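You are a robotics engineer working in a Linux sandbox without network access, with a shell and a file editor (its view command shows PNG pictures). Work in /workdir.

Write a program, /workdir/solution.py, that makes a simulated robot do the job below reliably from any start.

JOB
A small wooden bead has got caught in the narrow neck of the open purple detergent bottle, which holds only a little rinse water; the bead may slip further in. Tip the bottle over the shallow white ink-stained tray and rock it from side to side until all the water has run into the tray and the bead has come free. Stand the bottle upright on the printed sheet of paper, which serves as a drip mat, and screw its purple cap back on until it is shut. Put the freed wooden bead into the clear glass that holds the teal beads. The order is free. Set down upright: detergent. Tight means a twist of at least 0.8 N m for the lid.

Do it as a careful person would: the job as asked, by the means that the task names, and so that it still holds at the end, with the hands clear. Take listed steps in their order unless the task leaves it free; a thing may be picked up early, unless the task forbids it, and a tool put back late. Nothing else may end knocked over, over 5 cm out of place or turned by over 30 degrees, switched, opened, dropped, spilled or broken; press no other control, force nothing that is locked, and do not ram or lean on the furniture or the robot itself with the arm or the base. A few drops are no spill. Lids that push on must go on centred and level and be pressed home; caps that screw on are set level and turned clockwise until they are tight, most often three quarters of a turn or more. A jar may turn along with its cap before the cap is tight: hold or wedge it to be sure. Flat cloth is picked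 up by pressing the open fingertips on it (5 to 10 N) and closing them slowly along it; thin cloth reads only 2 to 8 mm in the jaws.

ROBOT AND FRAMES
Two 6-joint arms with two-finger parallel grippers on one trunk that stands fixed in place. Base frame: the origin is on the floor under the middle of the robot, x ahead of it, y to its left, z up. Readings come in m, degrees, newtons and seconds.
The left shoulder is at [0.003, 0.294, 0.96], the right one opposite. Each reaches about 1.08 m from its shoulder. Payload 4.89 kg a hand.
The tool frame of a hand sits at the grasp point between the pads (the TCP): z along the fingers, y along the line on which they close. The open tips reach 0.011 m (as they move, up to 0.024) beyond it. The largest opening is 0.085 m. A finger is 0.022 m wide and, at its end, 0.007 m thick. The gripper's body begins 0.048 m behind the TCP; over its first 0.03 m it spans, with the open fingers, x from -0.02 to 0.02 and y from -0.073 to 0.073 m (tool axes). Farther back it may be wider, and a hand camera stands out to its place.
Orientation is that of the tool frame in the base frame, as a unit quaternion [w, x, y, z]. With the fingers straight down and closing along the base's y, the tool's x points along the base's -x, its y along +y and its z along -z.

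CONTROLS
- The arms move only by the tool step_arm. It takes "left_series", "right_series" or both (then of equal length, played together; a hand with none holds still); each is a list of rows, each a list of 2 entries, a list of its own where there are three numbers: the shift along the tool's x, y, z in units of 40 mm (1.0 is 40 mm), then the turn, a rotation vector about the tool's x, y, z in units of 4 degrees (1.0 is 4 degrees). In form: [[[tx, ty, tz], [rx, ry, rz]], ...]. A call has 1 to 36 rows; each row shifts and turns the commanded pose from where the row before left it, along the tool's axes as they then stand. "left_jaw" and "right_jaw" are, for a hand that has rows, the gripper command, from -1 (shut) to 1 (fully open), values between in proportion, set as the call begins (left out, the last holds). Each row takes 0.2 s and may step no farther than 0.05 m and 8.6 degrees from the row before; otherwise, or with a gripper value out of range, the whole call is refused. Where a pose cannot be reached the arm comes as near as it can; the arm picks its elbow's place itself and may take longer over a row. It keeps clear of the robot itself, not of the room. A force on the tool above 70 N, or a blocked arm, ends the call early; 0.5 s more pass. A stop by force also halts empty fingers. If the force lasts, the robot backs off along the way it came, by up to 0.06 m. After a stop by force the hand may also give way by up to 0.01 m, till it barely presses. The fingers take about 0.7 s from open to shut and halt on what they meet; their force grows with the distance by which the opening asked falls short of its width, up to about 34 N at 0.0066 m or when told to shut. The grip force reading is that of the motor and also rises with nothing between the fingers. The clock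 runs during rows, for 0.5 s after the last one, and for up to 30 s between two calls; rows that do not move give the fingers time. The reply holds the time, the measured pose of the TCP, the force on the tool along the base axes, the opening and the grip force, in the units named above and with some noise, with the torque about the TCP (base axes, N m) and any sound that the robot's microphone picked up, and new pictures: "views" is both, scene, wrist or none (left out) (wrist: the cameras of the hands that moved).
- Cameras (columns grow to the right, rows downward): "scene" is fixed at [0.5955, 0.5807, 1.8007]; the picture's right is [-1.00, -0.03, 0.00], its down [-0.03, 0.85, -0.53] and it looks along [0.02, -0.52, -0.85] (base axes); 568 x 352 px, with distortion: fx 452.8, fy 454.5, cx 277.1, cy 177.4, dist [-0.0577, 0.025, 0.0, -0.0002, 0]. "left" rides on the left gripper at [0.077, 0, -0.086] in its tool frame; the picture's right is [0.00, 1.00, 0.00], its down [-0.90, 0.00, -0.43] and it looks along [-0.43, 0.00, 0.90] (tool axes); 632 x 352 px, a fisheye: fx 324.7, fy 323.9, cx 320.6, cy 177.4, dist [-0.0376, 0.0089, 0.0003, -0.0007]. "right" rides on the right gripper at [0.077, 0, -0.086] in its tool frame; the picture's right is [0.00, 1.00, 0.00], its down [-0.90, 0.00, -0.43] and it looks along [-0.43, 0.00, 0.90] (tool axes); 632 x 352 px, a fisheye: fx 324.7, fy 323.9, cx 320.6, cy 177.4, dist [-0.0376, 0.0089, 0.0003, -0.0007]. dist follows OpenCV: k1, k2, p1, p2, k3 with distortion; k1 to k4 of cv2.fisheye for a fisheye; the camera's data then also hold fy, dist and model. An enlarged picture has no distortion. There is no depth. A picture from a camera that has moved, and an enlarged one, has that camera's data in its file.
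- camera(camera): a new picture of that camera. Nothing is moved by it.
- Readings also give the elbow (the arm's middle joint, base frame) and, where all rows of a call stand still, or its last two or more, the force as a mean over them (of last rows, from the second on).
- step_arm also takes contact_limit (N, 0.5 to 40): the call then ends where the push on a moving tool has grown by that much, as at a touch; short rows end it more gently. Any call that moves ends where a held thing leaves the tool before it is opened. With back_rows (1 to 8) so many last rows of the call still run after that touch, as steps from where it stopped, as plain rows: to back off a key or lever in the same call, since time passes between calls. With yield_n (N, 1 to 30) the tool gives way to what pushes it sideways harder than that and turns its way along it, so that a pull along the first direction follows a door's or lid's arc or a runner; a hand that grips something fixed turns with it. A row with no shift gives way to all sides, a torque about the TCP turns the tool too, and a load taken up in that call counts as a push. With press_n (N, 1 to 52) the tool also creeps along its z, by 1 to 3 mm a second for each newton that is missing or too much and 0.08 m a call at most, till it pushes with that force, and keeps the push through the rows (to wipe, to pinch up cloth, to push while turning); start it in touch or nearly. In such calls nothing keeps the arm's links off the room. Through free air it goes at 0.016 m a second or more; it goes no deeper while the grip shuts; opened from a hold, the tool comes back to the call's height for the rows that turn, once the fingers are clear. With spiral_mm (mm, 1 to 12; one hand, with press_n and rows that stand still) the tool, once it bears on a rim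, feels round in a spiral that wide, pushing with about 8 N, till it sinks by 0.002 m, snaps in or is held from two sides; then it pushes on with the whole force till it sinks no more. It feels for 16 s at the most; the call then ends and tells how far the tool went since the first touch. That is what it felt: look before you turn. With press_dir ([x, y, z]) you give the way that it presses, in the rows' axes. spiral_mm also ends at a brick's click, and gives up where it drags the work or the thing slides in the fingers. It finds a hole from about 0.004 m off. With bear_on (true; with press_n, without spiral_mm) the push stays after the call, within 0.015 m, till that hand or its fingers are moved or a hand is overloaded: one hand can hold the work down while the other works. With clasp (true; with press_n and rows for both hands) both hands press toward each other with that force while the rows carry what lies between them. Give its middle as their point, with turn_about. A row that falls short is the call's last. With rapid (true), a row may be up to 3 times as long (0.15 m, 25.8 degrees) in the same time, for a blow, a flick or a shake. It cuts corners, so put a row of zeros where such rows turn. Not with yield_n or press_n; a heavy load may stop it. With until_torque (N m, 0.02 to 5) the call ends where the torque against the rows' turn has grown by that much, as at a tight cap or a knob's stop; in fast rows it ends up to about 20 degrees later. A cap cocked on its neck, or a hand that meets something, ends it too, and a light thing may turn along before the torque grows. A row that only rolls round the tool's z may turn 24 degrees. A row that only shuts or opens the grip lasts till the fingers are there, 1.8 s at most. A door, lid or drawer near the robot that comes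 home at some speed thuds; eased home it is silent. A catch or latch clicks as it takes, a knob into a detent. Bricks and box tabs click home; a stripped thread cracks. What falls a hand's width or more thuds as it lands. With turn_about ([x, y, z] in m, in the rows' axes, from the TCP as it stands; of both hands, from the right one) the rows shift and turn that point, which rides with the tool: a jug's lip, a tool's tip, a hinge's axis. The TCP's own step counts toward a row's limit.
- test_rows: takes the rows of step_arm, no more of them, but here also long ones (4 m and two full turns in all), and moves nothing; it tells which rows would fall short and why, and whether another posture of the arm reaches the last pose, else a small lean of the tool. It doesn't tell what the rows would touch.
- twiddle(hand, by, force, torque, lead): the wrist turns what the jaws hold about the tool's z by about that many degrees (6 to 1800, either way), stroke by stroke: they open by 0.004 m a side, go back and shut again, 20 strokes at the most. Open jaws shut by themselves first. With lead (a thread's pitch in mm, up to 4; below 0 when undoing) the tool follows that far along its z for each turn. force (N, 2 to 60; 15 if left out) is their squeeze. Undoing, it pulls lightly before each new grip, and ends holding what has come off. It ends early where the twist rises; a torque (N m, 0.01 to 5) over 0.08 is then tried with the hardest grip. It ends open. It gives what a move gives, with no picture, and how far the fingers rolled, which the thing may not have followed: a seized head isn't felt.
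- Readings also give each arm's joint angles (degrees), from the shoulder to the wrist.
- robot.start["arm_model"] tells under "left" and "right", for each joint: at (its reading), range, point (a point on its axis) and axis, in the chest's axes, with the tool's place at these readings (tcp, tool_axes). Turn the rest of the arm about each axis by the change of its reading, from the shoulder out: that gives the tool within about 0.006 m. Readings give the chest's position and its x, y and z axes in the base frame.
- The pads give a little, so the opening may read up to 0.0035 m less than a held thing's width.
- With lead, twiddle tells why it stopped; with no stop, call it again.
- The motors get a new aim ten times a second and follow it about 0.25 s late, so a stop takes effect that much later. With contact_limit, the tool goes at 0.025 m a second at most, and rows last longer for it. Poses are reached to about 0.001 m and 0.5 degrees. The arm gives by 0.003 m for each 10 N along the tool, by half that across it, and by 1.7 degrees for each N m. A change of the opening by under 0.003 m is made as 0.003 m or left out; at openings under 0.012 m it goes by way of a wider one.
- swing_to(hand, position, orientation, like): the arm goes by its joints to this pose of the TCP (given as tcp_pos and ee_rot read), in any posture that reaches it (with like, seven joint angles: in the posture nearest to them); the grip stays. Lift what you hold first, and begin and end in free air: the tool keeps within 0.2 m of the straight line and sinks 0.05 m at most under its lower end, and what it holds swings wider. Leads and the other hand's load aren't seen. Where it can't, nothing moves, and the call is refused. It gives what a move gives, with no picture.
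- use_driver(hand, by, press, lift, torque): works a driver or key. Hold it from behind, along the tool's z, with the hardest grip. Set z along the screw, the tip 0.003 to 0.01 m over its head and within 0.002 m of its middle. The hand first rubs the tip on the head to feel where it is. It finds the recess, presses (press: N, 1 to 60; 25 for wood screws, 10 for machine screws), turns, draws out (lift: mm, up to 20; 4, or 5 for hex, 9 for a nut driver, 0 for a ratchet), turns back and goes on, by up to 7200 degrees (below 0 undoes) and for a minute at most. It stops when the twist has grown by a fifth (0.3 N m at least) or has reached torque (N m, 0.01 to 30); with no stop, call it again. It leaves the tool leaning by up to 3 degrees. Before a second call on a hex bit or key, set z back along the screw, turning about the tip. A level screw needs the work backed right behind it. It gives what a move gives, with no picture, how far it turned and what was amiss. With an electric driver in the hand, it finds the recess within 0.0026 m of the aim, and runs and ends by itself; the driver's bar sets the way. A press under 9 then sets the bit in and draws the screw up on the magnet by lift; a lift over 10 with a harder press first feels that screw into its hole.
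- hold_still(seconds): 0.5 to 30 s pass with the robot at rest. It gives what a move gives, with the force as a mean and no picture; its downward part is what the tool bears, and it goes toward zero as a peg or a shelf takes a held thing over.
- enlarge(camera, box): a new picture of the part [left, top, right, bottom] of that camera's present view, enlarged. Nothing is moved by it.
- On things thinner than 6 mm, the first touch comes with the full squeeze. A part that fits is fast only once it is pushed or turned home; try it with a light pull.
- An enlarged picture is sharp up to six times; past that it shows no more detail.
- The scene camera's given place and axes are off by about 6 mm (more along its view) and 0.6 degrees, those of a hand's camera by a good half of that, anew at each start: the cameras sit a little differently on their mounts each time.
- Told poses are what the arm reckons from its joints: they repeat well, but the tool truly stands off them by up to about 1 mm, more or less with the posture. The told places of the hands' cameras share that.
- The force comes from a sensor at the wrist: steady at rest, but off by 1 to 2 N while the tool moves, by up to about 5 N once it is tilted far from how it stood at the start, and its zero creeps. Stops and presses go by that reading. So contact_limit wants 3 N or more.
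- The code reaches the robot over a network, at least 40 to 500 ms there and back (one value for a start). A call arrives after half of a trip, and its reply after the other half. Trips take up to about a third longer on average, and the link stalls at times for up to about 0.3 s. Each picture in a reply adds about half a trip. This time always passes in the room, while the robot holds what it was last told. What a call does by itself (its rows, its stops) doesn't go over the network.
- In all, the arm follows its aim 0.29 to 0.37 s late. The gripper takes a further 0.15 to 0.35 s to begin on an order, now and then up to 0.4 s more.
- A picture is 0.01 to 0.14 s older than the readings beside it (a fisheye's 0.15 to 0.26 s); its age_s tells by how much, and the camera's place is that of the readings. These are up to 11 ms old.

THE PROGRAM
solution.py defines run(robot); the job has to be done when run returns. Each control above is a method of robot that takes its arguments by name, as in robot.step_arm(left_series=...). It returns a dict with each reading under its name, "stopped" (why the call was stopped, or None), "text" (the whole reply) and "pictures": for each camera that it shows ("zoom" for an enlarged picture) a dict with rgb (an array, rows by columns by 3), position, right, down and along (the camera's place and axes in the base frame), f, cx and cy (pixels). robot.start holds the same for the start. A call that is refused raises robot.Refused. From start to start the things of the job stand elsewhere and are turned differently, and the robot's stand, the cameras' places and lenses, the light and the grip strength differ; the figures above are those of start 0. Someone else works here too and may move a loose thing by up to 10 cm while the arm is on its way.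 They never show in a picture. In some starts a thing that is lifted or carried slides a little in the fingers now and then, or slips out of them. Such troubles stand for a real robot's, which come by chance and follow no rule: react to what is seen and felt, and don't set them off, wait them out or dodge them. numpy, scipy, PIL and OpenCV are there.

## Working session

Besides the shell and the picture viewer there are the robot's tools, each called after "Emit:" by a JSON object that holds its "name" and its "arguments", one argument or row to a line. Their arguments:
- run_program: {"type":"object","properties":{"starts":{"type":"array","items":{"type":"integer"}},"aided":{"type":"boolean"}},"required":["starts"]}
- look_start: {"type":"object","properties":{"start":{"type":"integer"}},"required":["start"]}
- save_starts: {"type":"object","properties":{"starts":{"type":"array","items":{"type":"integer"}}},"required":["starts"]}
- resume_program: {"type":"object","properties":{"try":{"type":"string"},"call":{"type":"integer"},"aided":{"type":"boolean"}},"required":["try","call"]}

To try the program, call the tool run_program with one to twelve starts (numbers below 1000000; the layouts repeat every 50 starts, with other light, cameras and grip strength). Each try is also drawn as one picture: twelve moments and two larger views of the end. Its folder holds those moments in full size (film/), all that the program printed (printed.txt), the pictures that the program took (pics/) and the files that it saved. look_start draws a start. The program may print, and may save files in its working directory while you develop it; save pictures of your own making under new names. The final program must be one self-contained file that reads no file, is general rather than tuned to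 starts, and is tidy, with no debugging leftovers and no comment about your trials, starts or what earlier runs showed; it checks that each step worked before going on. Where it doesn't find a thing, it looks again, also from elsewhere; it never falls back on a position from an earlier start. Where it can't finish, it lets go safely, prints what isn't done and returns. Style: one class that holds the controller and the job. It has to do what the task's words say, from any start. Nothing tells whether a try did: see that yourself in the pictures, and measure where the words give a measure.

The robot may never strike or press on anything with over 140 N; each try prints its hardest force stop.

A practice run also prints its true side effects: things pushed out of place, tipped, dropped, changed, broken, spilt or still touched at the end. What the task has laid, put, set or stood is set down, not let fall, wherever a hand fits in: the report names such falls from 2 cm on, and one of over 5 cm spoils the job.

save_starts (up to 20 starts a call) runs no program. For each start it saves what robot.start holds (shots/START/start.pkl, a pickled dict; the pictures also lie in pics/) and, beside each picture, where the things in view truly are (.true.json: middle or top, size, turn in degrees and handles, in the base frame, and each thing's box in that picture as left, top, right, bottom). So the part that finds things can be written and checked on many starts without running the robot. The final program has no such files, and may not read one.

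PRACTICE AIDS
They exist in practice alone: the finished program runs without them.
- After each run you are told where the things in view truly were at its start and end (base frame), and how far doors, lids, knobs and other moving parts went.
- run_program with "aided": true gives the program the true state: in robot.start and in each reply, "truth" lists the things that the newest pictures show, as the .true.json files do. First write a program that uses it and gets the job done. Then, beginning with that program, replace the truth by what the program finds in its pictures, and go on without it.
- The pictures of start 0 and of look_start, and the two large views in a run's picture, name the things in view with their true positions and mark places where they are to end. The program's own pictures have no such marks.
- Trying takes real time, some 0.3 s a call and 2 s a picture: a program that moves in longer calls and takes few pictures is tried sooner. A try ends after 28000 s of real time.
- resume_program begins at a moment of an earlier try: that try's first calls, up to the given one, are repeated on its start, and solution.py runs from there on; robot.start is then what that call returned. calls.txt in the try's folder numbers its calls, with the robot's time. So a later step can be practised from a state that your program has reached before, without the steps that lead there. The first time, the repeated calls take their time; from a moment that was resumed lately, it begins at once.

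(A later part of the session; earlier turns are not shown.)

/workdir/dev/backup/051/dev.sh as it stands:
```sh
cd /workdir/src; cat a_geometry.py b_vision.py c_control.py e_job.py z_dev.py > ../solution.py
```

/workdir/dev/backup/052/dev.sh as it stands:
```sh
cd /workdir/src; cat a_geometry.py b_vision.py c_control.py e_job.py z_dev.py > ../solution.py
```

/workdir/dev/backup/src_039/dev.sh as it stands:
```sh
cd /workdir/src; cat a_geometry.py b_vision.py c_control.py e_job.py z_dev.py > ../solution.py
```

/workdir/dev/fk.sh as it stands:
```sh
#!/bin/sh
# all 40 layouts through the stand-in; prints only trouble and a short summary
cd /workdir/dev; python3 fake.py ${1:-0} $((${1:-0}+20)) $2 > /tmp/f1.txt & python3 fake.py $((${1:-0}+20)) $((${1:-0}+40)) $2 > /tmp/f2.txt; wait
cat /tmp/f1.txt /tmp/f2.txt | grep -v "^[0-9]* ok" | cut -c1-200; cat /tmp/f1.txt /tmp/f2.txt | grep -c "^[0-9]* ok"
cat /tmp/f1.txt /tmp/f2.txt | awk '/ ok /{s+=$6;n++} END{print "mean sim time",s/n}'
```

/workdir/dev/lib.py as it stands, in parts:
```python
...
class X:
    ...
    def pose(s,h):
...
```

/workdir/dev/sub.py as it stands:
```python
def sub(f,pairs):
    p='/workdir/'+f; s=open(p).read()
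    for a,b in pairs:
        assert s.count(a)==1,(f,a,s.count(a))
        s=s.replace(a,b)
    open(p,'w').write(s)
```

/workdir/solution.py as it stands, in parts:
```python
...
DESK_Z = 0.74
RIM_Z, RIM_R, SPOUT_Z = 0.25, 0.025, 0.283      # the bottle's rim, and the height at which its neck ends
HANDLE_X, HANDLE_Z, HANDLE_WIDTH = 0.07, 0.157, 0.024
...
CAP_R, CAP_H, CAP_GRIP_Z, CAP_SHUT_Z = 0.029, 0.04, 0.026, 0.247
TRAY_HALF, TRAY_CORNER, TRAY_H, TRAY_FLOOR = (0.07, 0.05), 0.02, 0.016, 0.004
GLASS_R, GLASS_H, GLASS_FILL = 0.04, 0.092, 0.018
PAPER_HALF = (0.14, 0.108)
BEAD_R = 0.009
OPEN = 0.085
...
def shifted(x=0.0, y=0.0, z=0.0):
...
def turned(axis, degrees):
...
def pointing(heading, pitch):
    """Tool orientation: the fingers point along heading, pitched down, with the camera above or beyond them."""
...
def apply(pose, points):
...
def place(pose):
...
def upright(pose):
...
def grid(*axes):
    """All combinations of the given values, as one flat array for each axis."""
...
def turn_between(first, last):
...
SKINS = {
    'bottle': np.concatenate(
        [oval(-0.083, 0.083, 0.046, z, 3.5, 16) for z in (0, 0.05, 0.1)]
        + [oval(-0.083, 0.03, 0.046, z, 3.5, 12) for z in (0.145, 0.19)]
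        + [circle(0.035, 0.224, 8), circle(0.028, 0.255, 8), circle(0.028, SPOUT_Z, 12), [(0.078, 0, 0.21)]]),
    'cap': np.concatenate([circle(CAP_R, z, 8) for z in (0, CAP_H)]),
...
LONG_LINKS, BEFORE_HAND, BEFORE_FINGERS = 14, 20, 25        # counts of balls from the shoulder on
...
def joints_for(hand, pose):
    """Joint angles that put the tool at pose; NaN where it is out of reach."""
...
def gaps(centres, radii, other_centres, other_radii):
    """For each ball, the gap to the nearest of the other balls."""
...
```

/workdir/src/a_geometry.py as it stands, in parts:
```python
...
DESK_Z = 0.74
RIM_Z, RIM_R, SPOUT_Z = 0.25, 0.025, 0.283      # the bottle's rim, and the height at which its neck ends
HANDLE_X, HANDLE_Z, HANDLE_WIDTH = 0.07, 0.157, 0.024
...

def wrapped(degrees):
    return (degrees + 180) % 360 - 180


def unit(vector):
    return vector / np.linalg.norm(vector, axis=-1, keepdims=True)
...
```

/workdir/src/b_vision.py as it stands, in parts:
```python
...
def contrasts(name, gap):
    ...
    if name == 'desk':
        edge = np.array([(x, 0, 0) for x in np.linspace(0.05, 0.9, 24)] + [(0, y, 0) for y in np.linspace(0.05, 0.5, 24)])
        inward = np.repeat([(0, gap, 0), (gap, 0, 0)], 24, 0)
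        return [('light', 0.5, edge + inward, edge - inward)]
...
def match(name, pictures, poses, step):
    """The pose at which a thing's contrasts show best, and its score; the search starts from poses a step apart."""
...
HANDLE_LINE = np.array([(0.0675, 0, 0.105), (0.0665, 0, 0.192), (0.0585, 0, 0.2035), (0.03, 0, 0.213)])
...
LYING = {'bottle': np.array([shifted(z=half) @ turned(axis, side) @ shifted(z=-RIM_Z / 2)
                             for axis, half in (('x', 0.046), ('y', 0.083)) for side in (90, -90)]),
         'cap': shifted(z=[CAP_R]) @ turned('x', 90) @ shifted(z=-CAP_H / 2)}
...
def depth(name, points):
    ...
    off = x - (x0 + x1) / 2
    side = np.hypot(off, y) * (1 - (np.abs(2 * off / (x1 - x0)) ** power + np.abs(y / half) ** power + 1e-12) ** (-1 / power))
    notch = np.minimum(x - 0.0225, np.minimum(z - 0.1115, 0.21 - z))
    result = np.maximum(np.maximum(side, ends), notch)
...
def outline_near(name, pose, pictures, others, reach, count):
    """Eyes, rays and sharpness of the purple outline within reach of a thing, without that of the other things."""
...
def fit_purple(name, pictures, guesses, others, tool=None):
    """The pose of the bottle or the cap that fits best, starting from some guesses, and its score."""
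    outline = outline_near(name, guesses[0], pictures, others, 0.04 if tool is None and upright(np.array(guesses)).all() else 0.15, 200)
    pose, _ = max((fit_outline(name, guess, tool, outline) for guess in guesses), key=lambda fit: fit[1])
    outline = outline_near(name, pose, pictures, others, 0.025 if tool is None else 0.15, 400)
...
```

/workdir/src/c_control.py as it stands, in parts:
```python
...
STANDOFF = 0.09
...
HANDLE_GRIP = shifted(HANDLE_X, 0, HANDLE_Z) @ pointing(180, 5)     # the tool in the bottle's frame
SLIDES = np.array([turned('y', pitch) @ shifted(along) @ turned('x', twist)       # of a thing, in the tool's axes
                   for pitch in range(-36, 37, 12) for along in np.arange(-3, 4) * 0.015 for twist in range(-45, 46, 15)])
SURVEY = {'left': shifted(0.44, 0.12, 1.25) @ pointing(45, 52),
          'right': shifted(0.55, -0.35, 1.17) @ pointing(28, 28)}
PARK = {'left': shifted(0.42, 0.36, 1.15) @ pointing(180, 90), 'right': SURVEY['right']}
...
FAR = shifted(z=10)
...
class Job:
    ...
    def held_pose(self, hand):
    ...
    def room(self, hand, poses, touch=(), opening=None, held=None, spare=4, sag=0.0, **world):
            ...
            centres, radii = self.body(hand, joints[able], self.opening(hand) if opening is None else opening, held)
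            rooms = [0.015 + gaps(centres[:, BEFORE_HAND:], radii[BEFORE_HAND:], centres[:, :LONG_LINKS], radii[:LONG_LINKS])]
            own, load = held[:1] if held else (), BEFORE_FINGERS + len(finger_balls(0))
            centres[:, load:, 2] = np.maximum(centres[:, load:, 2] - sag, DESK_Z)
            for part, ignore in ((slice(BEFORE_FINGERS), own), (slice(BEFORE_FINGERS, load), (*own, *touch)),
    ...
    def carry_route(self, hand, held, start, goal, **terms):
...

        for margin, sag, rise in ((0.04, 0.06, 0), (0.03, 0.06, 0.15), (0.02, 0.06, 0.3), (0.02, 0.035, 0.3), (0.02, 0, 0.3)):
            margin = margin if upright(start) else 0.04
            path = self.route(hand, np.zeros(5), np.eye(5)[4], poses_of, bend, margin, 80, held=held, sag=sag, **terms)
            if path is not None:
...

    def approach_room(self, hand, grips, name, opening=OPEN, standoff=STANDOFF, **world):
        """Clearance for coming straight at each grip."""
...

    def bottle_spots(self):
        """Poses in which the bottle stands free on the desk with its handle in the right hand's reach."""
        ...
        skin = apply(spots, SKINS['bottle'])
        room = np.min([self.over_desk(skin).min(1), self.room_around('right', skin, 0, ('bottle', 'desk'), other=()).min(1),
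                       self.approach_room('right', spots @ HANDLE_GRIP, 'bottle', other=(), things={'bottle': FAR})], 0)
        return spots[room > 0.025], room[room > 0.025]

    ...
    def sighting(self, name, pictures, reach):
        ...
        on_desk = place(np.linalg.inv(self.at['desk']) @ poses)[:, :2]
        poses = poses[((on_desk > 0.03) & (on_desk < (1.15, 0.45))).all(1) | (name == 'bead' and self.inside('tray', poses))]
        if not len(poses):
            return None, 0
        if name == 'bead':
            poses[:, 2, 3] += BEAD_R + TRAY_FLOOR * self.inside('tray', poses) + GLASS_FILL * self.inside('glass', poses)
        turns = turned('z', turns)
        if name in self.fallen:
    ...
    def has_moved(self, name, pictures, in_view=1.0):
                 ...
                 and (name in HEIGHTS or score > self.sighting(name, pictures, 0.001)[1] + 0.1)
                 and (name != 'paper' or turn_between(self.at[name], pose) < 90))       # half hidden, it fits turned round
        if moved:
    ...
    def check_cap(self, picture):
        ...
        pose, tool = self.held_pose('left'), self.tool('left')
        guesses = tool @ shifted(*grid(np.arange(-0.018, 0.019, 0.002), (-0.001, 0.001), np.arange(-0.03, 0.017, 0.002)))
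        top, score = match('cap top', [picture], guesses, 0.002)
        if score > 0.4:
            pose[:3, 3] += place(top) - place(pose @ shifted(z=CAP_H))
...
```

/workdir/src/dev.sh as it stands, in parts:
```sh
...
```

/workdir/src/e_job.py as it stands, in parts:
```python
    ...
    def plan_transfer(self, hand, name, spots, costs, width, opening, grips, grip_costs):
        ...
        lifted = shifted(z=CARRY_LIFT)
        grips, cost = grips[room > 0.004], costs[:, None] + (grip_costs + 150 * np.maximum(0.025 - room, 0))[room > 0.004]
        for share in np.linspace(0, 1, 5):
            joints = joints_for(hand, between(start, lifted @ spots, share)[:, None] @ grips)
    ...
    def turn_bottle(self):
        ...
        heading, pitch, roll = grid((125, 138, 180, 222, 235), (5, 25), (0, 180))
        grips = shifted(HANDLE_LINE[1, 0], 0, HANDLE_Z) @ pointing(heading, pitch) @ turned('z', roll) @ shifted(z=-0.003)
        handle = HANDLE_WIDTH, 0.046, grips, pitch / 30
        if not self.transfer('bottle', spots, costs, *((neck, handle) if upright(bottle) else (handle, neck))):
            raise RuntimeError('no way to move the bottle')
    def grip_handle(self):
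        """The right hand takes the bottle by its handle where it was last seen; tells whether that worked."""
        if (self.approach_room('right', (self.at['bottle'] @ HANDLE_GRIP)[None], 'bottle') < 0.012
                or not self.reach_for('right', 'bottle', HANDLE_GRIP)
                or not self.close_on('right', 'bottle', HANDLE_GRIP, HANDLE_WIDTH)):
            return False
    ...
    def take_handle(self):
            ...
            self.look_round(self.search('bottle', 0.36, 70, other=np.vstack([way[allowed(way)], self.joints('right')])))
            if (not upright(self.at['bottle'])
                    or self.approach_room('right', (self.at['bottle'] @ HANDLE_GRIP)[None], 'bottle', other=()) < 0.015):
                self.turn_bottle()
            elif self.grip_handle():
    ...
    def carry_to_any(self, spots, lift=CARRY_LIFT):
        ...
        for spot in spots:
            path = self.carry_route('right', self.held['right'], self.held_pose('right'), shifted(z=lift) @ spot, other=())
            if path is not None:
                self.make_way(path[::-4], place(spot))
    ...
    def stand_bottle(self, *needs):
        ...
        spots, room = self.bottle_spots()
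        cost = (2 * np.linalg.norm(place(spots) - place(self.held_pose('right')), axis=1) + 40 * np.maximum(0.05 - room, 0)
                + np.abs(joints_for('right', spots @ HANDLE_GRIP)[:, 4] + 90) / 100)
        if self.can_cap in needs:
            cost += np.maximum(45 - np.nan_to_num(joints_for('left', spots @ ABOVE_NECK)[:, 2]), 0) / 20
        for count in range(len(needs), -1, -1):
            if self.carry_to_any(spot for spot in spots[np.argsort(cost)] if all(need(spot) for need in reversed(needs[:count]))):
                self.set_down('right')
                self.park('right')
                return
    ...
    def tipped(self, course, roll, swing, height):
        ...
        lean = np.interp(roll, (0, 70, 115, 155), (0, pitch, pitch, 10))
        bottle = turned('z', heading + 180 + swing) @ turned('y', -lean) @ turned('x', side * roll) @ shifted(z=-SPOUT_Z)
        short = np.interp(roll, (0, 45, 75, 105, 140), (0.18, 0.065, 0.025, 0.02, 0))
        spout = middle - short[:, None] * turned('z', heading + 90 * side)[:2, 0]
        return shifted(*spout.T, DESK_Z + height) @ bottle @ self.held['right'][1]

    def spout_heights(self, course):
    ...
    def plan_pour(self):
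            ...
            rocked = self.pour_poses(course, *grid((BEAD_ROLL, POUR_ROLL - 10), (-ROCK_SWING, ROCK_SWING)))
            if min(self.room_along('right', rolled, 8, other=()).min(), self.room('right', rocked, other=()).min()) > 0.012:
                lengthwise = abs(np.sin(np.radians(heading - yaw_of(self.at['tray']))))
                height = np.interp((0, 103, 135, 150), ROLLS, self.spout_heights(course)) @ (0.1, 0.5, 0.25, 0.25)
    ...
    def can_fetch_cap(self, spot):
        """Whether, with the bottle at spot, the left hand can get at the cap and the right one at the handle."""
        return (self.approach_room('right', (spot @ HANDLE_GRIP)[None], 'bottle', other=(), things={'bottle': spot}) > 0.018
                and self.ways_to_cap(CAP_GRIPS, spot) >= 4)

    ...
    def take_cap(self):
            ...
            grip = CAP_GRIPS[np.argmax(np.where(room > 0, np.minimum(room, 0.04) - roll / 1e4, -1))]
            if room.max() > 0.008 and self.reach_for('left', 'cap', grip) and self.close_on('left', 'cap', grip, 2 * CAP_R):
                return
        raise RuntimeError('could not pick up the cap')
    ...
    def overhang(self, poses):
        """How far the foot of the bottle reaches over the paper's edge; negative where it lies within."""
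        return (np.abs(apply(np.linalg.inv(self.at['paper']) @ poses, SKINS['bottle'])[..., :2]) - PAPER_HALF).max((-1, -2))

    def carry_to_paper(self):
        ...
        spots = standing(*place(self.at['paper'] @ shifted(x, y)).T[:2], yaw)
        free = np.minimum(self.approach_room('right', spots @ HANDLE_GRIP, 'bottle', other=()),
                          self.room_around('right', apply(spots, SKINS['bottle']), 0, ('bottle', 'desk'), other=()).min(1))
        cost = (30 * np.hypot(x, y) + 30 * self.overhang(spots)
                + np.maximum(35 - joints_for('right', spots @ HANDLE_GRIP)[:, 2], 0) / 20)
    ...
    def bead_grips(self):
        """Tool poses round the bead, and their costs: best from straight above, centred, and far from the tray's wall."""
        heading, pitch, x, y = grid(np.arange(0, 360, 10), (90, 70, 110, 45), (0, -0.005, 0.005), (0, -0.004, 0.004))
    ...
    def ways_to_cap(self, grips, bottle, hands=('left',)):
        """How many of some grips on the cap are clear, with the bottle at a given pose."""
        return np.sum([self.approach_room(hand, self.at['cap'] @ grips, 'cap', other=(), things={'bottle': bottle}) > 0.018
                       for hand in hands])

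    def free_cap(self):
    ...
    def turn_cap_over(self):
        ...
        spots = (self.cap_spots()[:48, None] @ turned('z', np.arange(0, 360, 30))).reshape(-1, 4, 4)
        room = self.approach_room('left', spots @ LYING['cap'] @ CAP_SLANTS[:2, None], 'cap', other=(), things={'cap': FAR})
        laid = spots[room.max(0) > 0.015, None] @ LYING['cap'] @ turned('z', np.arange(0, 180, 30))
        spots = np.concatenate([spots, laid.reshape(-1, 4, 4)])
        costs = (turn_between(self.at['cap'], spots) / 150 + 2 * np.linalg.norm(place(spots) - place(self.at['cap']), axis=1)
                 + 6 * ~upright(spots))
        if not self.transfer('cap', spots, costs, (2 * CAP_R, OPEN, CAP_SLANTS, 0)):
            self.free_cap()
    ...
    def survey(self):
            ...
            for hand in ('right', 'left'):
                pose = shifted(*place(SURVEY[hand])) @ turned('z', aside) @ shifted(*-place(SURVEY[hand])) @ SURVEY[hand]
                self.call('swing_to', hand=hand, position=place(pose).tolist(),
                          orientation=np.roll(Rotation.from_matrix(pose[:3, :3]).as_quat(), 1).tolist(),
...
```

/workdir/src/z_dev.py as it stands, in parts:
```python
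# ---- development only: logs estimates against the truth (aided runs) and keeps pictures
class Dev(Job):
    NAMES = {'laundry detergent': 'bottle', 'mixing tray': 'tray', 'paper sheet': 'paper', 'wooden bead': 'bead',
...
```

```bash
cd /workdir; PYTHONPATH=dev python3 - <<'E'
from sub import sub
sub('src/b_vision.py',[
("""        edge = np.array([(x, 0, 0) for x in np.linspace(0.05, 0.9, 24)] + [(0, y, 0) for y in np.linspace(0.05, 0.5, 24)])
""","""        edge = np.concatenate([np.linspace((0.05, 0, 0), (0.9, 0, 0), 24), np.linspace((0, 0.05, 0), (0, 0.5, 0), 24)])
"""),
("""    side = np.hypot(off, y) * (1 - (np.abs(2 * off / (x1 - x0)) ** power + np.abs(y / half) ** power + 1e-12) ** (-1 / power))
""","""    scale = (np.abs(2 * off / (x1 - x0)) ** power + np.abs(y / half) ** power + 1e-12) ** (-1 / power)
    side = np.hypot(off, y) * (1 - scale)
"""),
("""    outline = outline_near(name, guesses[0], pictures, others, 0.04 if tool is None and upright(np.array(guesses)).all() else 0.15, 200)
""","""    stands = tool is None and upright(np.array(guesses)).all()
    outline = outline_near(name, guesses[0], pictures, others, 0.04 if stands else 0.15, 200)
"""),
])
sub('src/c_control.py',[
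("""SLIDES = np.array([turned('y', pitch) @ shifted(along) @ turned('x', twist)       # of a thing, in the tool's axes
                   for pitch in range(-36, 37, 12) for along in np.arange(-3, 4) * 0.015 for twist in range(-45, 46, 15)])
""","""SLIDES = np.array([turned('y', pitch) @ shifted(along) @ turned('x', twist)       # of a thing, in the tool's axes
                   for pitch in range(-36, 37, 12) for along in np.arange(-3, 4) * 0.015
                   for twist in range(-45, 46, 15)])
"""),
("""            rooms = [0.015 + gaps(centres[:, BEFORE_HAND:], radii[BEFORE_HAND:], centres[:, :LONG_LINKS], radii[:LONG_LINKS])]
""","""            rooms = [0.015 + gaps(centres[:, BEFORE_HAND:], radii[BEFORE_HAND:],
                                  centres[:, :LONG_LINKS], radii[:LONG_LINKS])]
"""),
("""        for margin, sag, rise in ((0.04, 0.06, 0), (0.03, 0.06, 0.15), (0.02, 0.06, 0.3), (0.02, 0.035, 0.3), (0.02, 0, 0.3)):
""","""        for margin, sag, rise in ((0.04, 0.06, 0), (0.03, 0.06, 0.15),
                                  (0.02, 0.06, 0.3), (0.02, 0.035, 0.3), (0.02, 0, 0.3)):
"""),
("""        room = np.min([self.over_desk(skin).min(1), self.room_around('right', skin, 0, ('bottle', 'desk'), other=()).min(1),
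""","""        room = np.min([self.over_desk(skin).min(1),
                       self.room_around('right', skin, 0, ('bottle', 'desk'), other=()).min(1),
"""),
("""        poses = poses[((on_desk > 0.03) & (on_desk < (1.15, 0.45))).all(1) | (name == 'bead' and self.inside('tray', poses))]
""","""        within = ((on_desk > 0.03) & (on_desk < (1.15, 0.45))).all(1)
        poses = poses[within | (name == 'bead' and self.inside('tray', poses))]
"""),
("""            poses[:, 2, 3] += BEAD_R + TRAY_FLOOR * self.inside('tray', poses) + GLASS_FILL * self.inside('glass', poses)
""","""            floor = TRAY_FLOOR * self.inside('tray', poses) + GLASS_FILL * self.inside('glass', poses)
            poses[:, 2, 3] += floor + BEAD_R
"""),
("""< 90))       # half hidden, it fits turned round""","""< 90))     # half hidden, it fits reversed"""),
("""        guesses = tool @ shifted(*grid(np.arange(-0.018, 0.019, 0.002), (-0.001, 0.001), np.arange(-0.03, 0.017, 0.002)))
        top, score = match('cap top', [picture], guesses, 0.002)
""","""        offsets = grid(np.arange(-0.018, 0.019, 0.002), (-0.001, 0.001), np.arange(-0.03, 0.017, 0.002))
        top, score = match('cap top', [picture], tool @ shifted(*offsets), 0.002)
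"""),
("""    def approach_room(self, hand, grips, name, opening=OPEN, standoff=STANDOFF, **world):""","""    def approach_room(self, hand, grips, name, opening=OPEN, standoff=STANDOFF, **world):"""),
("""    def bottle_spots(self):""","""    def handle_room(self, bottle, **world):
        \"\"\"Clearance for the right hand to come at the handle of the bottle at a pose.\"\"\"
        return self.approach_room('right', (bottle @ HANDLE_GRIP)[None], 'bottle', **world)[0]

    def bottle_spots(self):"""),
])
sub('src/e_job.py',[
("""        grips, cost = grips[room > 0.004], costs[:, None] + (grip_costs + 150 * np.maximum(0.025 - room, 0))[room > 0.004]
""","""        grips, grip_costs = grips[room > 0.004], (grip_costs + 150 * np.maximum(0.025 - room, 0))[room > 0.004]
        cost = costs[:, None] + grip_costs
"""),
("""        grips = shifted(HANDLE_LINE[1, 0], 0, HANDLE_Z) @ pointing(heading, pitch) @ turned('z', roll) @ shifted(z=-0.003)
        handle = HANDLE_WIDTH, 0.046, grips, pitch / 30
""","""        grips = shifted(HANDLE_LINE[1, 0], 0, HANDLE_Z) @ pointing(heading, pitch) @ turned('z', roll)
        handle = HANDLE_WIDTH, 0.046, grips @ shifted(z=-0.003), pitch / 30
"""),
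("""        if (self.approach_room('right', (self.at['bottle'] @ HANDLE_GRIP)[None], 'bottle') < 0.012
                or not self.reach_for('right', 'bottle', HANDLE_GRIP)
""","""        if (self.handle_room(self.at['bottle']) < 0.012 or not self.reach_for('right', 'bottle', HANDLE_GRIP)
"""),
("""            if (not upright(self.at['bottle'])
                    or self.approach_room('right', (self.at['bottle'] @ HANDLE_GRIP)[None], 'bottle', other=()) < 0.015):
""","""            if not upright(self.at['bottle']) or self.handle_room(self.at['bottle'], other=()) < 0.015:
"""),
("""            path = self.carry_route('right', self.held['right'], self.held_pose('right'), shifted(z=lift) @ spot, other=())
""","""            goal = shifted(z=lift) @ spot
            path = self.carry_route('right', self.held['right'], self.held_pose('right'), goal, other=())
"""),
("""        cost = (2 * np.linalg.norm(place(spots) - place(self.held_pose('right')), axis=1) + 40 * np.maximum(0.05 - room, 0)
                + np.abs(joints_for('right', spots @ HANDLE_GRIP)[:, 4] + 90) / 100)
""","""        cost = (2 * np.linalg.norm(place(spots) - place(self.held_pose('right')), axis=1)
                + 40 * np.maximum(0.05 - room, 0) + np.abs(joints_for('right', spots @ HANDLE_GRIP)[:, 4] + 90) / 100)
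"""),
("""            if self.carry_to_any(spot for spot in spots[np.argsort(cost)] if all(need(spot) for need in reversed(needs[:count]))):
""","""            if self.carry_to_any(spot for spot in spots[np.argsort(cost)]
                                 if all(need(spot) for need in reversed(needs[:count]))):
"""),
("""        bottle = turned('z', heading + 180 + swing) @ turned('y', -lean) @ turned('x', side * roll) @ shifted(z=-SPOUT_Z)
""","""        tilt = turned('z', heading + 180 + swing) @ turned('y', -lean) @ turned('x', side * roll)
"""),
("""        return shifted(*spout.T, DESK_Z + height) @ bottle @ self.held['right'][1]
""","""        return shifted(*spout.T, DESK_Z + height) @ tilt @ shifted(z=-SPOUT_Z) @ self.held['right'][1]
"""),
("""            if min(self.room_along('right', rolled, 8, other=()).min(), self.room('right', rocked, other=()).min()) > 0.012:
""","""            if min(*self.room_along('right', rolled, 8, other=()), *self.room('right', rocked, other=())) > 0.012:
"""),
("""        return (self.approach_room('right', (spot @ HANDLE_GRIP)[None], 'bottle', other=(), things={'bottle': spot}) > 0.018
""","""        return (self.handle_room(spot, other=(), things={'bottle': spot}) > 0.018
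"""),
("""            if room.max() > 0.008 and self.reach_for('left', 'cap', grip) and self.close_on('left', 'cap', grip, 2 * CAP_R):
""","""            if (room.max() > 0.008 and self.reach_for('left', 'cap', grip)
                    and self.close_on('left', 'cap', grip, 2 * CAP_R)):
"""),
("""        return (np.abs(apply(np.linalg.inv(self.at['paper']) @ poses, SKINS['bottle'])[..., :2]) - PAPER_HALF).max((-1, -2))
""","""        skin = apply(np.linalg.inv(self.at['paper']) @ poses, SKINS['bottle'])
        return (np.abs(skin[..., :2]) - PAPER_HALF).max((-1, -2))
"""),
("""        free = np.minimum(self.approach_room('right', spots @ HANDLE_GRIP, 'bottle', other=()),
                          self.room_around('right', apply(spots, SKINS['bottle']), 0, ('bottle', 'desk'), other=()).min(1))
""","""        around = self.room_around('right', apply(spots, SKINS['bottle']), 0, ('bottle', 'desk'), other=())
        free = np.minimum(self.approach_room('right', spots @ HANDLE_GRIP, 'bottle', other=()), around.min(1))
"""),
("Tool poses round the bead, and their costs: best from straight above, centred, and far from the tray's wall.","Tool poses round the bead, and their costs: best from straight above, centred, far from the tray's wall."),
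("""        return np.sum([self.approach_room(hand, self.at['cap'] @ grips, 'cap', other=(), things={'bottle': bottle}) > 0.018
                       for hand in hands])
""","""        poses, world = self.at['cap'] @ grips, {'other': (), 'things': {'bottle': bottle}}
        return np.sum([self.approach_room(hand, poses, 'cap', **world) > 0.018 for hand in hands])
"""),
("""        room = self.approach_room('left', spots @ LYING['cap'] @ CAP_SLANTS[:2, None], 'cap', other=(), things={'cap': FAR})
""","""        grips = spots @ LYING['cap'] @ CAP_SLANTS[:2, None]
        room = self.approach_room('left', grips, 'cap', other=(), things={'cap': FAR})
"""),
("""        costs = (turn_between(self.at['cap'], spots) / 150 + 2 * np.linalg.norm(place(spots) - place(self.at['cap']), axis=1)
                 + 6 * ~upright(spots))
""","""        costs = (turn_between(self.at['cap'], spots) / 150 + 6 * ~upright(spots)
                 + 2 * np.linalg.norm(place(spots) - place(self.at['cap']), axis=1))
"""),
("""                pose = shifted(*place(SURVEY[hand])) @ turned('z', aside) @ shifted(*-place(SURVEY[hand])) @ SURVEY[hand]
""","""                pose = turned('z', aside) @ SURVEY[hand]
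                pose[:3, 3] = place(SURVEY[hand])
"""),
])
import re
# two blank lines before the section that follows a function
s=open('src/b_vision.py').read().rstrip('\n')+'\n\n\n'; open('src/b_vision.py','w').write(s)
s=open('src/e_job.py').read().rstrip('\n')+'\n'; open('src/e_job.py','w').write(s)
E
sh src/final.sh; awk 'length>120{print FNR": "length": "$0}' solution.py; wc -l solution.py; grep -n " $" solution.py | head; python3 - <<'E'
import ast,re
src=open('/workdir/solution.py').read(); t=ast.parse(src)
names=[n.name for n in ast.walk(t) if isinstance(n,ast.FunctionDef)]+[x.id for n in t.body if isinstance(n,ast.Assign) for tg in n.targets for x in ast.walk(tg) if isinstance(x,ast.Name)]
print([n for n in names if len(re.findall(r'\b'+n+r'\b',src))<2])
E
grep -n "print(" solution.py; tail -8 solution.py
```

```text
1616 solution.py
['wrapped', '__init__', 'RIM_R']
1607:                print(f'Trouble in {steps[0][1]}: {trouble}.')
1612:            print('Not done:', '; '.join(text for _, text in steps) + '.')
        if steps:
                self.clear_hands()
            print('Not done:', '; '.join(text for _, text in steps) + '.')


def run(robot):
    Job(robot).run()
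```

```bash
cd /workdir/dev; export OMP_NUM_THREADS=1 OPENBLAS_NUM_THREADS=1; sh fk.sh; cd ..; sh src/dev.sh; cd dev; cat smoke.py | head -40; time python3 smoke.py 2>&1 | tail -20
```

```text
40
mean sim time 322.075
"""runs every kind of sighting on real pictures, so that a typo shows before a long try"""
from st import *
import sys
run=sys.argv[1] if len(sys.argv)>1 else '023_start0'
L=looks(run); done=set()
for e in L:
    todo=[n for n,*_ in e.get('sightings',[]) if n not in done]; gr=[h for h,n,*_ in e.get('grips',[]) if (h,n) not in done]
    if not todo and not gr: continue
    j,_=job(run,e['count']); P=[prepared(p) for p in e['shots'].values()]
    j.at.setdefault('desk',L[1]['at']['desk'])
    for n in todo: done.add(n); print(n,j.sighting(n,P,NEARBY if n in j.at else ANYWHERE)[1].__round__(2),end='; ')
    for h in gr: done.add((h,j.held[h][0])); print(h,j.check_grip(h,P) if j.held[h][0]=='bottle' else j.check_cap(P[0]),end='; ')
j,e=job(run,L[0]['count']); j.at['desk']=L[1]['at']['desk']; print('paper',j.sighting('paper',[prepared(p) for p in e['shots'].values()],ANYWHERE)[1])
bottle 0.74; cap 0.83; tray 0.55; glass 0.67; right True; bead 0.91; left None; paper 0.6736223
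real	0m7.492s
user	0m6.524s
sys	0m0.930s
```

```bash
cd /workdir; PYTHONPATH=dev python3 - <<'E'
from sub import sub
sub('src/a_geometry.py',[
("""def wrapped(degrees):
    return (degrees + 180) % 360 - 180


""",""),
("RIM_Z, RIM_R, SPOUT_Z = 0.25, 0.025, 0.283      # the bottle's rim, and the height at which its neck ends","RIM_Z, SPOUT_Z = 0.25, 0.283        # heights of the bottle's rim, and of the end of its neck"),
])
sub('src/z_dev.py',[("class Dev(Job):","def wrapped(degrees):\n    return (degrees + 180) % 360 - 180\n\n\nclass Dev(Job):")])
E
sh src/dev.sh; cd dev; python3 smoke.py; mkdir -p backup/076; cp ../src/*.py backup/076
```

```text
bottle 0.74; cap 0.83; tray 0.55; glass 0.67; right True; bead 0.91; left None; paper 0.6736223
```

Emit:
{"name": "run_program", "arguments": {
  "starts": [184,185,186,187,188,189,200,201,202,203,204,205]
}}

```text
start 184: the program ran to its end; ended at 336 s after 133 calls; force stops 0; side effects: none; picture: runs/076_start184/film.png
truly, at the start (base frame, m): laundry detergent middle [0.829, -0.049, 0.881], turned -163.0 degrees; mixing tray middle [0.633, 0.09, 0.748], turned -114.0 degrees; paper sheet middle [1.011, -0.212, 0.74], its own corners [[0.835, -0.222, 0.74], [0.977, -0.385, 0.74], [1.187, -0.202, 0.74], [1.046, -0.039, 0.74]], 100% lying open; wooden bead middle [0.838, -0.047, 0.99], turned 107.0 degrees; bead jar middle [0.691, 0.261, 0.786], turned 21.0 degrees
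truly, at the end (base frame, m): laundry detergent middle [1.005, -0.217, 0.882], turned -140.0 degrees; mixing tray middle [0.633, 0.09, 0.748], turned -114.0 degrees; paper sheet middle [1.014, -0.21, 0.74], its own corners [[0.837, -0.22, 0.74], [0.979, -0.383, 0.74], [1.19, -0.2, 0.74], [1.048, -0.037, 0.74]], 100% lying open; wooden bead middle [0.7, 0.264, 0.766], turned -166.0 degrees; bead jar middle [0.691, 0.261, 0.786], turned 21.0 degrees

start 185: the program ran to its end; ended at 361 s after 148 calls; force stops 0; side effects: none; picture: runs/076_start185/film.png
truly, at the start (base frame, m): laundry detergent middle [0.89, -0.104, 0.881], turned -58.0 degrees; mixing tray middle [0.728, 0.278, 0.748], turned 135.0 degrees; paper sheet middle [1.047, -0.247, 0.74], its own corners [[0.87, -0.258, 0.74], [1.012, -0.421, 0.74], [1.223, -0.237, 0.74], [1.081, -0.074, 0.74]], 100% lying open; wooden bead middle [0.885, -0.095, 0.99], turned -148.0 degrees; bead jar middle [0.528, 0.26, 0.786], turned -93.0 degrees
truly, at the end (base frame, m): laundry detergent middle [1.046, -0.249, 0.882], turned -140.0 degrees; mixing tray middle [0.728, 0.278, 0.748], turned 135.0 degrees; paper sheet middle [1.05, -0.246, 0.74], its own corners [[0.873, -0.257, 0.74], [1.016, -0.419, 0.74], [1.226, -0.236, 0.74], [1.083, -0.073, 0.74]], 100% lying open; wooden bead middle [0.534, 0.264, 0.765], turned 62.0 degrees; bead jar middle [0.527, 0.26, 0.786], turned -93.0 degrees; cassette tape middle [0.332, 0.573, 0.765], turned -33.0 degrees

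start 186: the program ran to its end; ended at 364 s after 133 calls; force stops 0; side effects: none; picture: runs/076_start186/film.png
truly, at the start (base frame, m): laundry detergent middle [0.937, 0.032, 0.881], turned -119.0 degrees; mixing tray middle [0.724, 0.334, 0.748], turned 101.0 degrees; paper sheet middle [1.011, -0.212, 0.74], its own corners [[0.835, -0.222, 0.74], [0.977, -0.385, 0.74], [1.187, -0.202, 0.74], [1.046, -0.039, 0.74]], 100% lying open; wooden bead middle [0.942, 0.041, 0.99], turned 150.0 degrees; bead jar middle [0.357, 0.32, 0.786], turned -151.0 degrees
truly, at the end (base frame, m): laundry detergent middle [1.007, -0.214, 0.882], turned -139.0 degrees; mixing tray middle [0.724, 0.334, 0.748], turned 101.0 degrees; paper sheet middle [1.012, -0.212, 0.74], its own corners [[0.835, -0.221, 0.74], [0.976, -0.385, 0.74], [1.188, -0.203, 0.74], [1.047, -0.039, 0.74]], 100% lying open; wooden bead middle [0.354, 0.317, 0.766], turned 1.0 degrees; bead jar middle [0.357, 0.32, 0.786], turned -151.0 degrees

start 187: the program ran to its end; ended at 487 s after 185 calls; force stops 0; side effects: bead jar was pushed out of place; picture: runs/076_start187/film.png
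truly, at the start (base frame, m): laundry detergent middle [0.82, -0.053, 0.881], turned 23.0 degrees; mixing tray middle [0.689, 0.367, 0.748], turned -163.0 degrees; paper sheet middle [1.011, -0.212, 0.74], its own corners [[0.835, -0.222, 0.74], [0.977, -0.385, 0.74], [1.187, -0.202, 0.74], [1.046, -0.039, 0.74]], 100% lying open; wooden bead middle [0.81, -0.057, 0.99], turned -67.0 degrees; bead jar middle [0.525, 0.26, 0.786], turned 104.0 degrees
truly, at the end (base frame, m): laundry detergent middle [1.0, -0.222, 0.882], turned -137.0 degrees; mixing tray middle [0.689, 0.367, 0.748], turned -163.0 degrees; paper sheet middle [1.013, -0.211, 0.74], its own corners [[0.836, -0.221, 0.74], [0.978, -0.384, 0.74], [1.189, -0.201, 0.74], [1.047, -0.038, 0.74]], 100% lying open; wooden bead middle [0.512, 0.201, 0.766], turned 49.0 degrees; bead jar middle [0.514, 0.204, 0.786], turned 116.0 degrees
Trouble in emptying the bottle into the tray: the bottle has slid in the fingers.

start 188: the program ran to its end; ended at 527 s after 215 calls; force stops 0; side effects: none; picture: runs/076_start188/film.png
truly, at the start (base frame, m): laundry detergent middle [0.904, -0.008, 0.881], turned 158.0 degrees; mixing tray middle [0.638, 0.081, 0.748], turned 50.0 degrees; paper sheet middle [1.011, -0.212, 0.74], its own corners [[0.835, -0.222, 0.74], [0.977, -0.385, 0.74], [1.187, -0.202, 0.74], [1.046, -0.039, 0.74]], 100% lying open; wooden bead middle [0.913, -0.012, 0.99], turned 68.0 degrees; bead jar middle [0.528, 0.257, 0.786], turned -16.0 degrees
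truly, at the end (base frame, m): laundry detergent middle [1.011, -0.219, 0.882], turned -138.0 degrees; mixing tray middle [0.638, 0.081, 0.748], turned 50.0 degrees; paper sheet middle [1.011, -0.211, 0.74], its own corners [[0.835, -0.225, 0.74], [0.98, -0.385, 0.74], [1.187, -0.198, 0.74], [1.042, -0.038, 0.74]], 100% lying open; wooden bead middle [0.515, 0.27, 0.767], turned -83.0 degrees; bead jar middle [0.527, 0.257, 0.786], turned -16.0 degrees
Trouble in emptying the bottle into the tray: the bottle has slid in the fingers.
Trouble in emptying the bottle into the tray: the bottle has slid in the fingers.

start 189: the program ran to its end; ended at 467 s after 170 calls; force stops 0; side effects: none; picture: runs/076_start189/film.png
truly, at the start (base frame, m): laundry detergent middle [0.933, 0.06, 0.881], turned 26.0 degrees; mixing tray middle [0.759, 0.248, 0.748], turned 158.0 degrees; paper sheet middle [1.011, -0.212, 0.74], its own corners [[0.835, -0.222, 0.74], [0.977, -0.385, 0.74], [1.187, -0.202, 0.74], [1.046, -0.039, 0.74]], 100% lying open; wooden bead middle [0.924, 0.055, 0.99], turned -64.0 degrees; bead jar middle [0.517, 0.268, 0.786], turned 137.0 degrees
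truly, at the end (base frame, m): laundry detergent middle [1.012, -0.214, 0.882], turned -139.0 degrees; mixing tray middle [0.759, 0.248, 0.748], turned 158.0 degrees; paper sheet middle [1.012, -0.211, 0.74], its own corners [[0.836, -0.22, 0.74], [0.977, -0.384, 0.74], [1.189, -0.202, 0.74], [1.048, -0.038, 0.74]], 100% lying open; wooden bead middle [0.527, 0.266, 0.766], turned 0.0 degrees; bead jar middle [0.517, 0.268, 0.786], turned 137.0 degrees
Trouble in putting the bead into the glass: the left arm was stopped (stopped in row 4 (left hand): the held thing left the tool; the commanded pose is now the measured one).

start 200: the program ran to its end; ended at 766 s after 307 calls; force stops 0; side effects: wood bead was dropped, not set down; picture: runs/076_start200/film.png
truly, at the start (base frame, m): laundry detergent middle [0.942, 0.075, 0.881], turned 33.0 degrees; mixing tray middle [0.811, 0.227, 0.748], turned -144.0 degrees; paper sheet middle [1.082, -0.282, 0.74], its own corners [[0.906, -0.292, 0.74], [1.048, -0.455, 0.74], [1.258, -0.272, 0.74], [1.116, -0.109, 0.74]], 100% lying open; wooden bead middle [0.933, 0.07, 0.99], turned -57.0 degrees; bead jar middle [0.484, 0.202, 0.786], turned 44.0 degrees
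truly, at the end (base frame, m): laundry detergent middle [1.085, -0.277, 0.882], turned -149.0 degrees; mixing tray middle [0.814, 0.224, 0.748], turned -143.0 degrees; paper sheet middle [1.082, -0.282, 0.74], its own corners [[0.906, -0.293, 0.74], [1.048, -0.456, 0.74], [1.258, -0.272, 0.74], [1.116, -0.109, 0.74]], 100% lying open; bead jar middle [0.484, 0.202, 0.786], turned 44.0 degrees; cassette tape middle [0.367, 0.538, 0.765], turned -33.0 degrees
Trouble in emptying the bottle into the tray: the bottle has slid in the fingers.
Trouble in emptying the bottle into the tray: the right arm was stopped (stopped in row 21 (right hand): the held thing left the tool; the commanded pose is now the measured one).
Trouble in putting the bead into the glass: the left arm was stopped (stopped in row 23 (left hand): the held thing left the tool; the commanded pose is now the measured one).
Trouble in putting the bead into the glass: the bead is nowhere to be seen.
Trouble in putting the bead into the glass: the bead is nowhere to be seen.
Trouble in putting the bead into the glass: the bead is nowhere to be seen.
Trouble in putting the bead into the glass: the bead is nowhere to be seen.
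Not done: putting the bead into the glass; taking the hands away.

start 201: the program ran to its end; ended at 388 s after 152 calls; force stops 0; side effects: none; picture: runs/076_start201/film.png
truly, at the start (base frame, m): laundry detergent middle [0.832, 0.126, 0.881], turned 161.0 degrees; mixing tray middle [0.592, 0.238, 0.748], turned 89.0 degrees; paper sheet middle [1.047, -0.177, 0.74], its own corners [[0.87, -0.187, 0.74], [1.012, -0.35, 0.74], [1.223, -0.167, 0.74], [1.081, -0.004, 0.74]], 100% lying open; wooden bead middle [0.841, 0.123, 0.99], turned 71.0 degrees; bead jar middle [0.635, 0.431, 0.786], turned 171.0 degrees
truly, at the end (base frame, m): laundry detergent middle [1.054, -0.179, 0.882], turned -141.0 degrees; mixing tray middle [0.592, 0.238, 0.748], turned 89.0 degrees; paper sheet middle [1.046, -0.177, 0.74], its own corners [[0.87, -0.187, 0.74], [1.011, -0.35, 0.74], [1.222, -0.168, 0.74], [1.081, -0.004, 0.74]], 100% lying open; wooden bead middle [0.638, 0.426, 0.767], turned -99.0 degrees; bead jar middle [0.635, 0.431, 0.786], turned 171.0 degrees

start 202: the program ran to its end; ended at 447 s after 154 calls; force stops 0; side effects: none; picture: runs/076_start202/film.png
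truly, at the start (base frame, m): laundry detergent middle [0.844, 0.009, 0.881], turned -42.0 degrees; mixing tray middle [0.744, 0.147, 0.748], turned 31.0 degrees; paper sheet middle [1.011, -0.212, 0.74], its own corners [[0.835, -0.222, 0.74], [0.977, -0.385, 0.74], [1.187, -0.202, 0.74], [1.046, -0.039, 0.74]], 100% lying open; wooden bead middle [0.836, 0.016, 0.99], turned -132.0 degrees; bead jar middle [0.546, 0.438, 0.786], turned -160.0 degrees
truly, at the end (base frame, m): laundry detergent middle [1.009, -0.211, 0.882], turned -139.0 degrees; mixing tray middle [0.744, 0.147, 0.748], turned 31.0 degrees; paper sheet middle [1.012, -0.212, 0.74], its own corners [[0.836, -0.222, 0.74], [0.977, -0.385, 0.74], [1.188, -0.202, 0.74], [1.046, -0.039, 0.74]], 100% lying open; wooden bead middle [0.555, 0.446, 0.766], turned 119.0 degrees; bead jar middle [0.546, 0.438, 0.786], turned -160.0 degrees

start 203: the program ran to its end; ended at 466 s after 175 calls; force stops 0; side effects: none; picture: runs/076_start203/film.png
truly, at the start (base frame, m): laundry detergent middle [0.9, 0.013, 0.881], turned -26.0 degrees; mixing tray middle [0.735, 0.176, 0.748], turned -39.0 degrees; paper sheet middle [1.011, -0.212, 0.74], its own corners [[0.835, -0.222, 0.74], [0.977, -0.385, 0.74], [1.187, -0.202, 0.74], [1.046, -0.039, 0.74]], 100% lying open; wooden bead middle [0.891, 0.018, 0.99], turned -116.0 degrees; bead jar middle [0.566, 0.125, 0.786], turned 161.0 degrees
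truly, at the end (base frame, m): laundry detergent middle [0.992, -0.235, 0.882], turned -130.0 degrees; mixing tray middle [0.735, 0.176, 0.748], turned -39.0 degrees; paper sheet middle [1.021, -0.203, 0.74], its own corners [[0.845, -0.213, 0.74], [0.987, -0.376, 0.74], [1.197, -0.193, 0.74], [1.056, -0.03, 0.74]], 100% lying open; wooden bead middle [0.565, 0.124, 0.767], turned -76.0 degrees; bead jar middle [0.566, 0.125, 0.786], turned 162.0 degrees
Trouble in emptying the bottle into the tray: the right arm was stopped (stopped in row 25 (right hand): the held thing left the tool; the commanded pose is now the measured one).

start 204: the program ran to its end; ended at 453 s after 150 calls; force stops 0; side effects: none; picture: runs/076_start204/film.png
truly, at the start (base frame, m): laundry detergent middle [0.902, 0.035, 0.881], turned 152.0 degrees; mixing tray middle [0.648, 0.086, 0.748], turned 61.0 degrees; paper sheet middle [1.047, -0.247, 0.74], its own corners [[0.87, -0.258, 0.74], [1.012, -0.421, 0.74], [1.223, -0.237, 0.74], [1.081, -0.074, 0.74]], 100% lying open; wooden bead middle [0.91, 0.03, 0.99], turned 62.0 degrees; bead jar middle [0.689, 0.337, 0.786], turned -57.0 degrees
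truly, at the end (base frame, m): laundry detergent middle [1.049, -0.242, 0.882], turned -139.0 degrees; mixing tray middle [0.649, 0.085, 0.748], turned 61.0 degrees; paper sheet middle [1.047, -0.247, 0.74], its own corners [[0.871, -0.257, 0.74], [1.012, -0.42, 0.74], [1.223, -0.237, 0.74], [1.082, -0.074, 0.74]], 100% lying open; wooden bead middle [0.685, 0.332, 0.766], turned 142.0 degrees; bead jar middle [0.689, 0.337, 0.786], turned -57.0 degrees

start 205: the program ran to its end; ended at 382 s after 135 calls; force stops 0; side effects: none; picture: runs/076_start205/film.png
truly, at the start (base frame, m): laundry detergent middle [0.849, 0.108, 0.881], turned -162.0 degrees; mixing tray middle [0.58, 0.132, 0.748], turned 100.0 degrees; paper sheet middle [1.011, -0.212, 0.74], its own corners [[0.835, -0.222, 0.74], [0.977, -0.385, 0.74], [1.187, -0.202, 0.74], [1.046, -0.039, 0.74]], 100% lying open; wooden bead middle [0.859, 0.111, 0.99], turned 108.0 degrees; bead jar middle [0.585, 0.4, 0.786], turned -40.0 degrees
truly, at the end (base frame, m): laundry detergent middle [1.011, -0.211, 0.882], turned -139.0 degrees; mixing tray middle [0.58, 0.131, 0.748], turned 100.0 degrees; paper sheet middle [1.013, -0.211, 0.74], its own corners [[0.836, -0.22, 0.74], [0.977, -0.384, 0.74], [1.189, -0.202, 0.74], [1.048, -0.038, 0.74]], 100% lying open; wooden bead middle [0.569, 0.401, 0.767], turned -15.0 degrees; bead jar middle [0.585, 0.4, 0.786], turned -40.0 degrees
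```

```bash
cd /workdir; cat runs/076_start187/dev.txt | cut -c1-220; echo; cat runs/076_start200/dev.txt | cut -c1-220 | head -40; cat dev/tr.py
```

```text
[46 117s] clear_hands
[59 160s] has_moved glass [ -7. -56.   0.]
[134 364s] CAP moved [-2. -0.  1.] err None
[144 388s] tight True -100 1.07 0.2465 spirals 0
[174 461s] pinch True [10. -9.] over 3.8 w 0.0203 pitch 90
[183 482s] clear_hands

[44 108s] clear_hands
[91 222s] TEXT empty_bottle/pour/tip ['stopped in row 21 (right hand): the held thing left the tool; the commanded pose is now the measured one']
[92 224s] clear_hands
[153 383s] CAP moved [-1.  0.  0.] err None
[162 405s] tight True -98 1.0 0.2466 spirals 0
[196 503s] pinch True [ 38. -27.] over 3.8 w 0.0187 pitch 70
[198 510s] TEXT move_bead/bring_bead/go_to_any ['heard: thud', 'stopped in row 23 (left hand): the held thing left the tool; the commanded pose is now the measured one']
[199 512s] TEXT move_bead/bring_bead/go_to_any ['heard: thud']
[199 512s] clear_hands
[208 530s] MISS bead 0.29
[210 534s] MISS bead 0.23
[212 539s] MISS bead 0.41
[214 543s] MISS bead 0.32
[216 547s] MISS bead 0.26
[219 557s] MISS bead 0.28
[221 561s] MISS bead 0.23
[223 565s] MISS bead 0.28
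[225 570s] MISS bead 0.33
[227 573s] MISS bead 0.27
[227 573s] clear_hands
[234 590s] MISS bead 0.29
[236 593s] MISS bead 0.21
[238 598s] MISS bead 0.4
[240 601s] MISS bead 0.36
[242 604s] MISS bead 0.27
[244 610s] MISS bead 0.4
[246 614s] MISS bead 0.33
[248 617s] MISS bead 0.28
[251 627s] MISS bead 0.31
[253 632s] MISS bead 0.22
[253 632s] clear_hands
[260 647s] MISS bead 0.29
[262 650s] MISS bead 0.22
[264 655s] MISS bead 0.4
[266 658s] MISS bead 0.34
[268 666s] MISS bead 0.27
[270 670s] MISS bead 0.19
[272 675s] MISS bead 0.29
[274 679s] MISS bead 0.28
[276 687s] MISS bead 0.41
import pickle,sys,numpy as np
np.set_printoptions(suppress=True,precision=2,linewidth=200)
def trace(run): return pickle.load(open(f'/workdir/runs/{run}/trace.pkl','rb'))
if __name__=='__main__':
    run,a,b,h=sys.argv[1],int(sys.argv[2]),int(sys.argv[3]),sys.argv[4]
    for t in trace(run):
        n=t['now']
        if a<=t['count']<=b and not t['where'].endswith('look'):
            b_=[x for x in n.get('truth') or [] if x['name']==(sys.argv[5] if len(sys.argv)>5 else 'laundry detergent')]
            print(t['count'],'%.0f'%n['t'],t['where'][-24:],np.round(n[h+'_tcp_pos'],3).tolist(),'F',np.array(n[h+'_force']),'M',np.array(n[h+'_moment']),'w',n[h+'_grip_width'],n[h+'_gripper_force'],(b_[0]['centre'],b_[0].get('tilt')) if b_ else '')
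```

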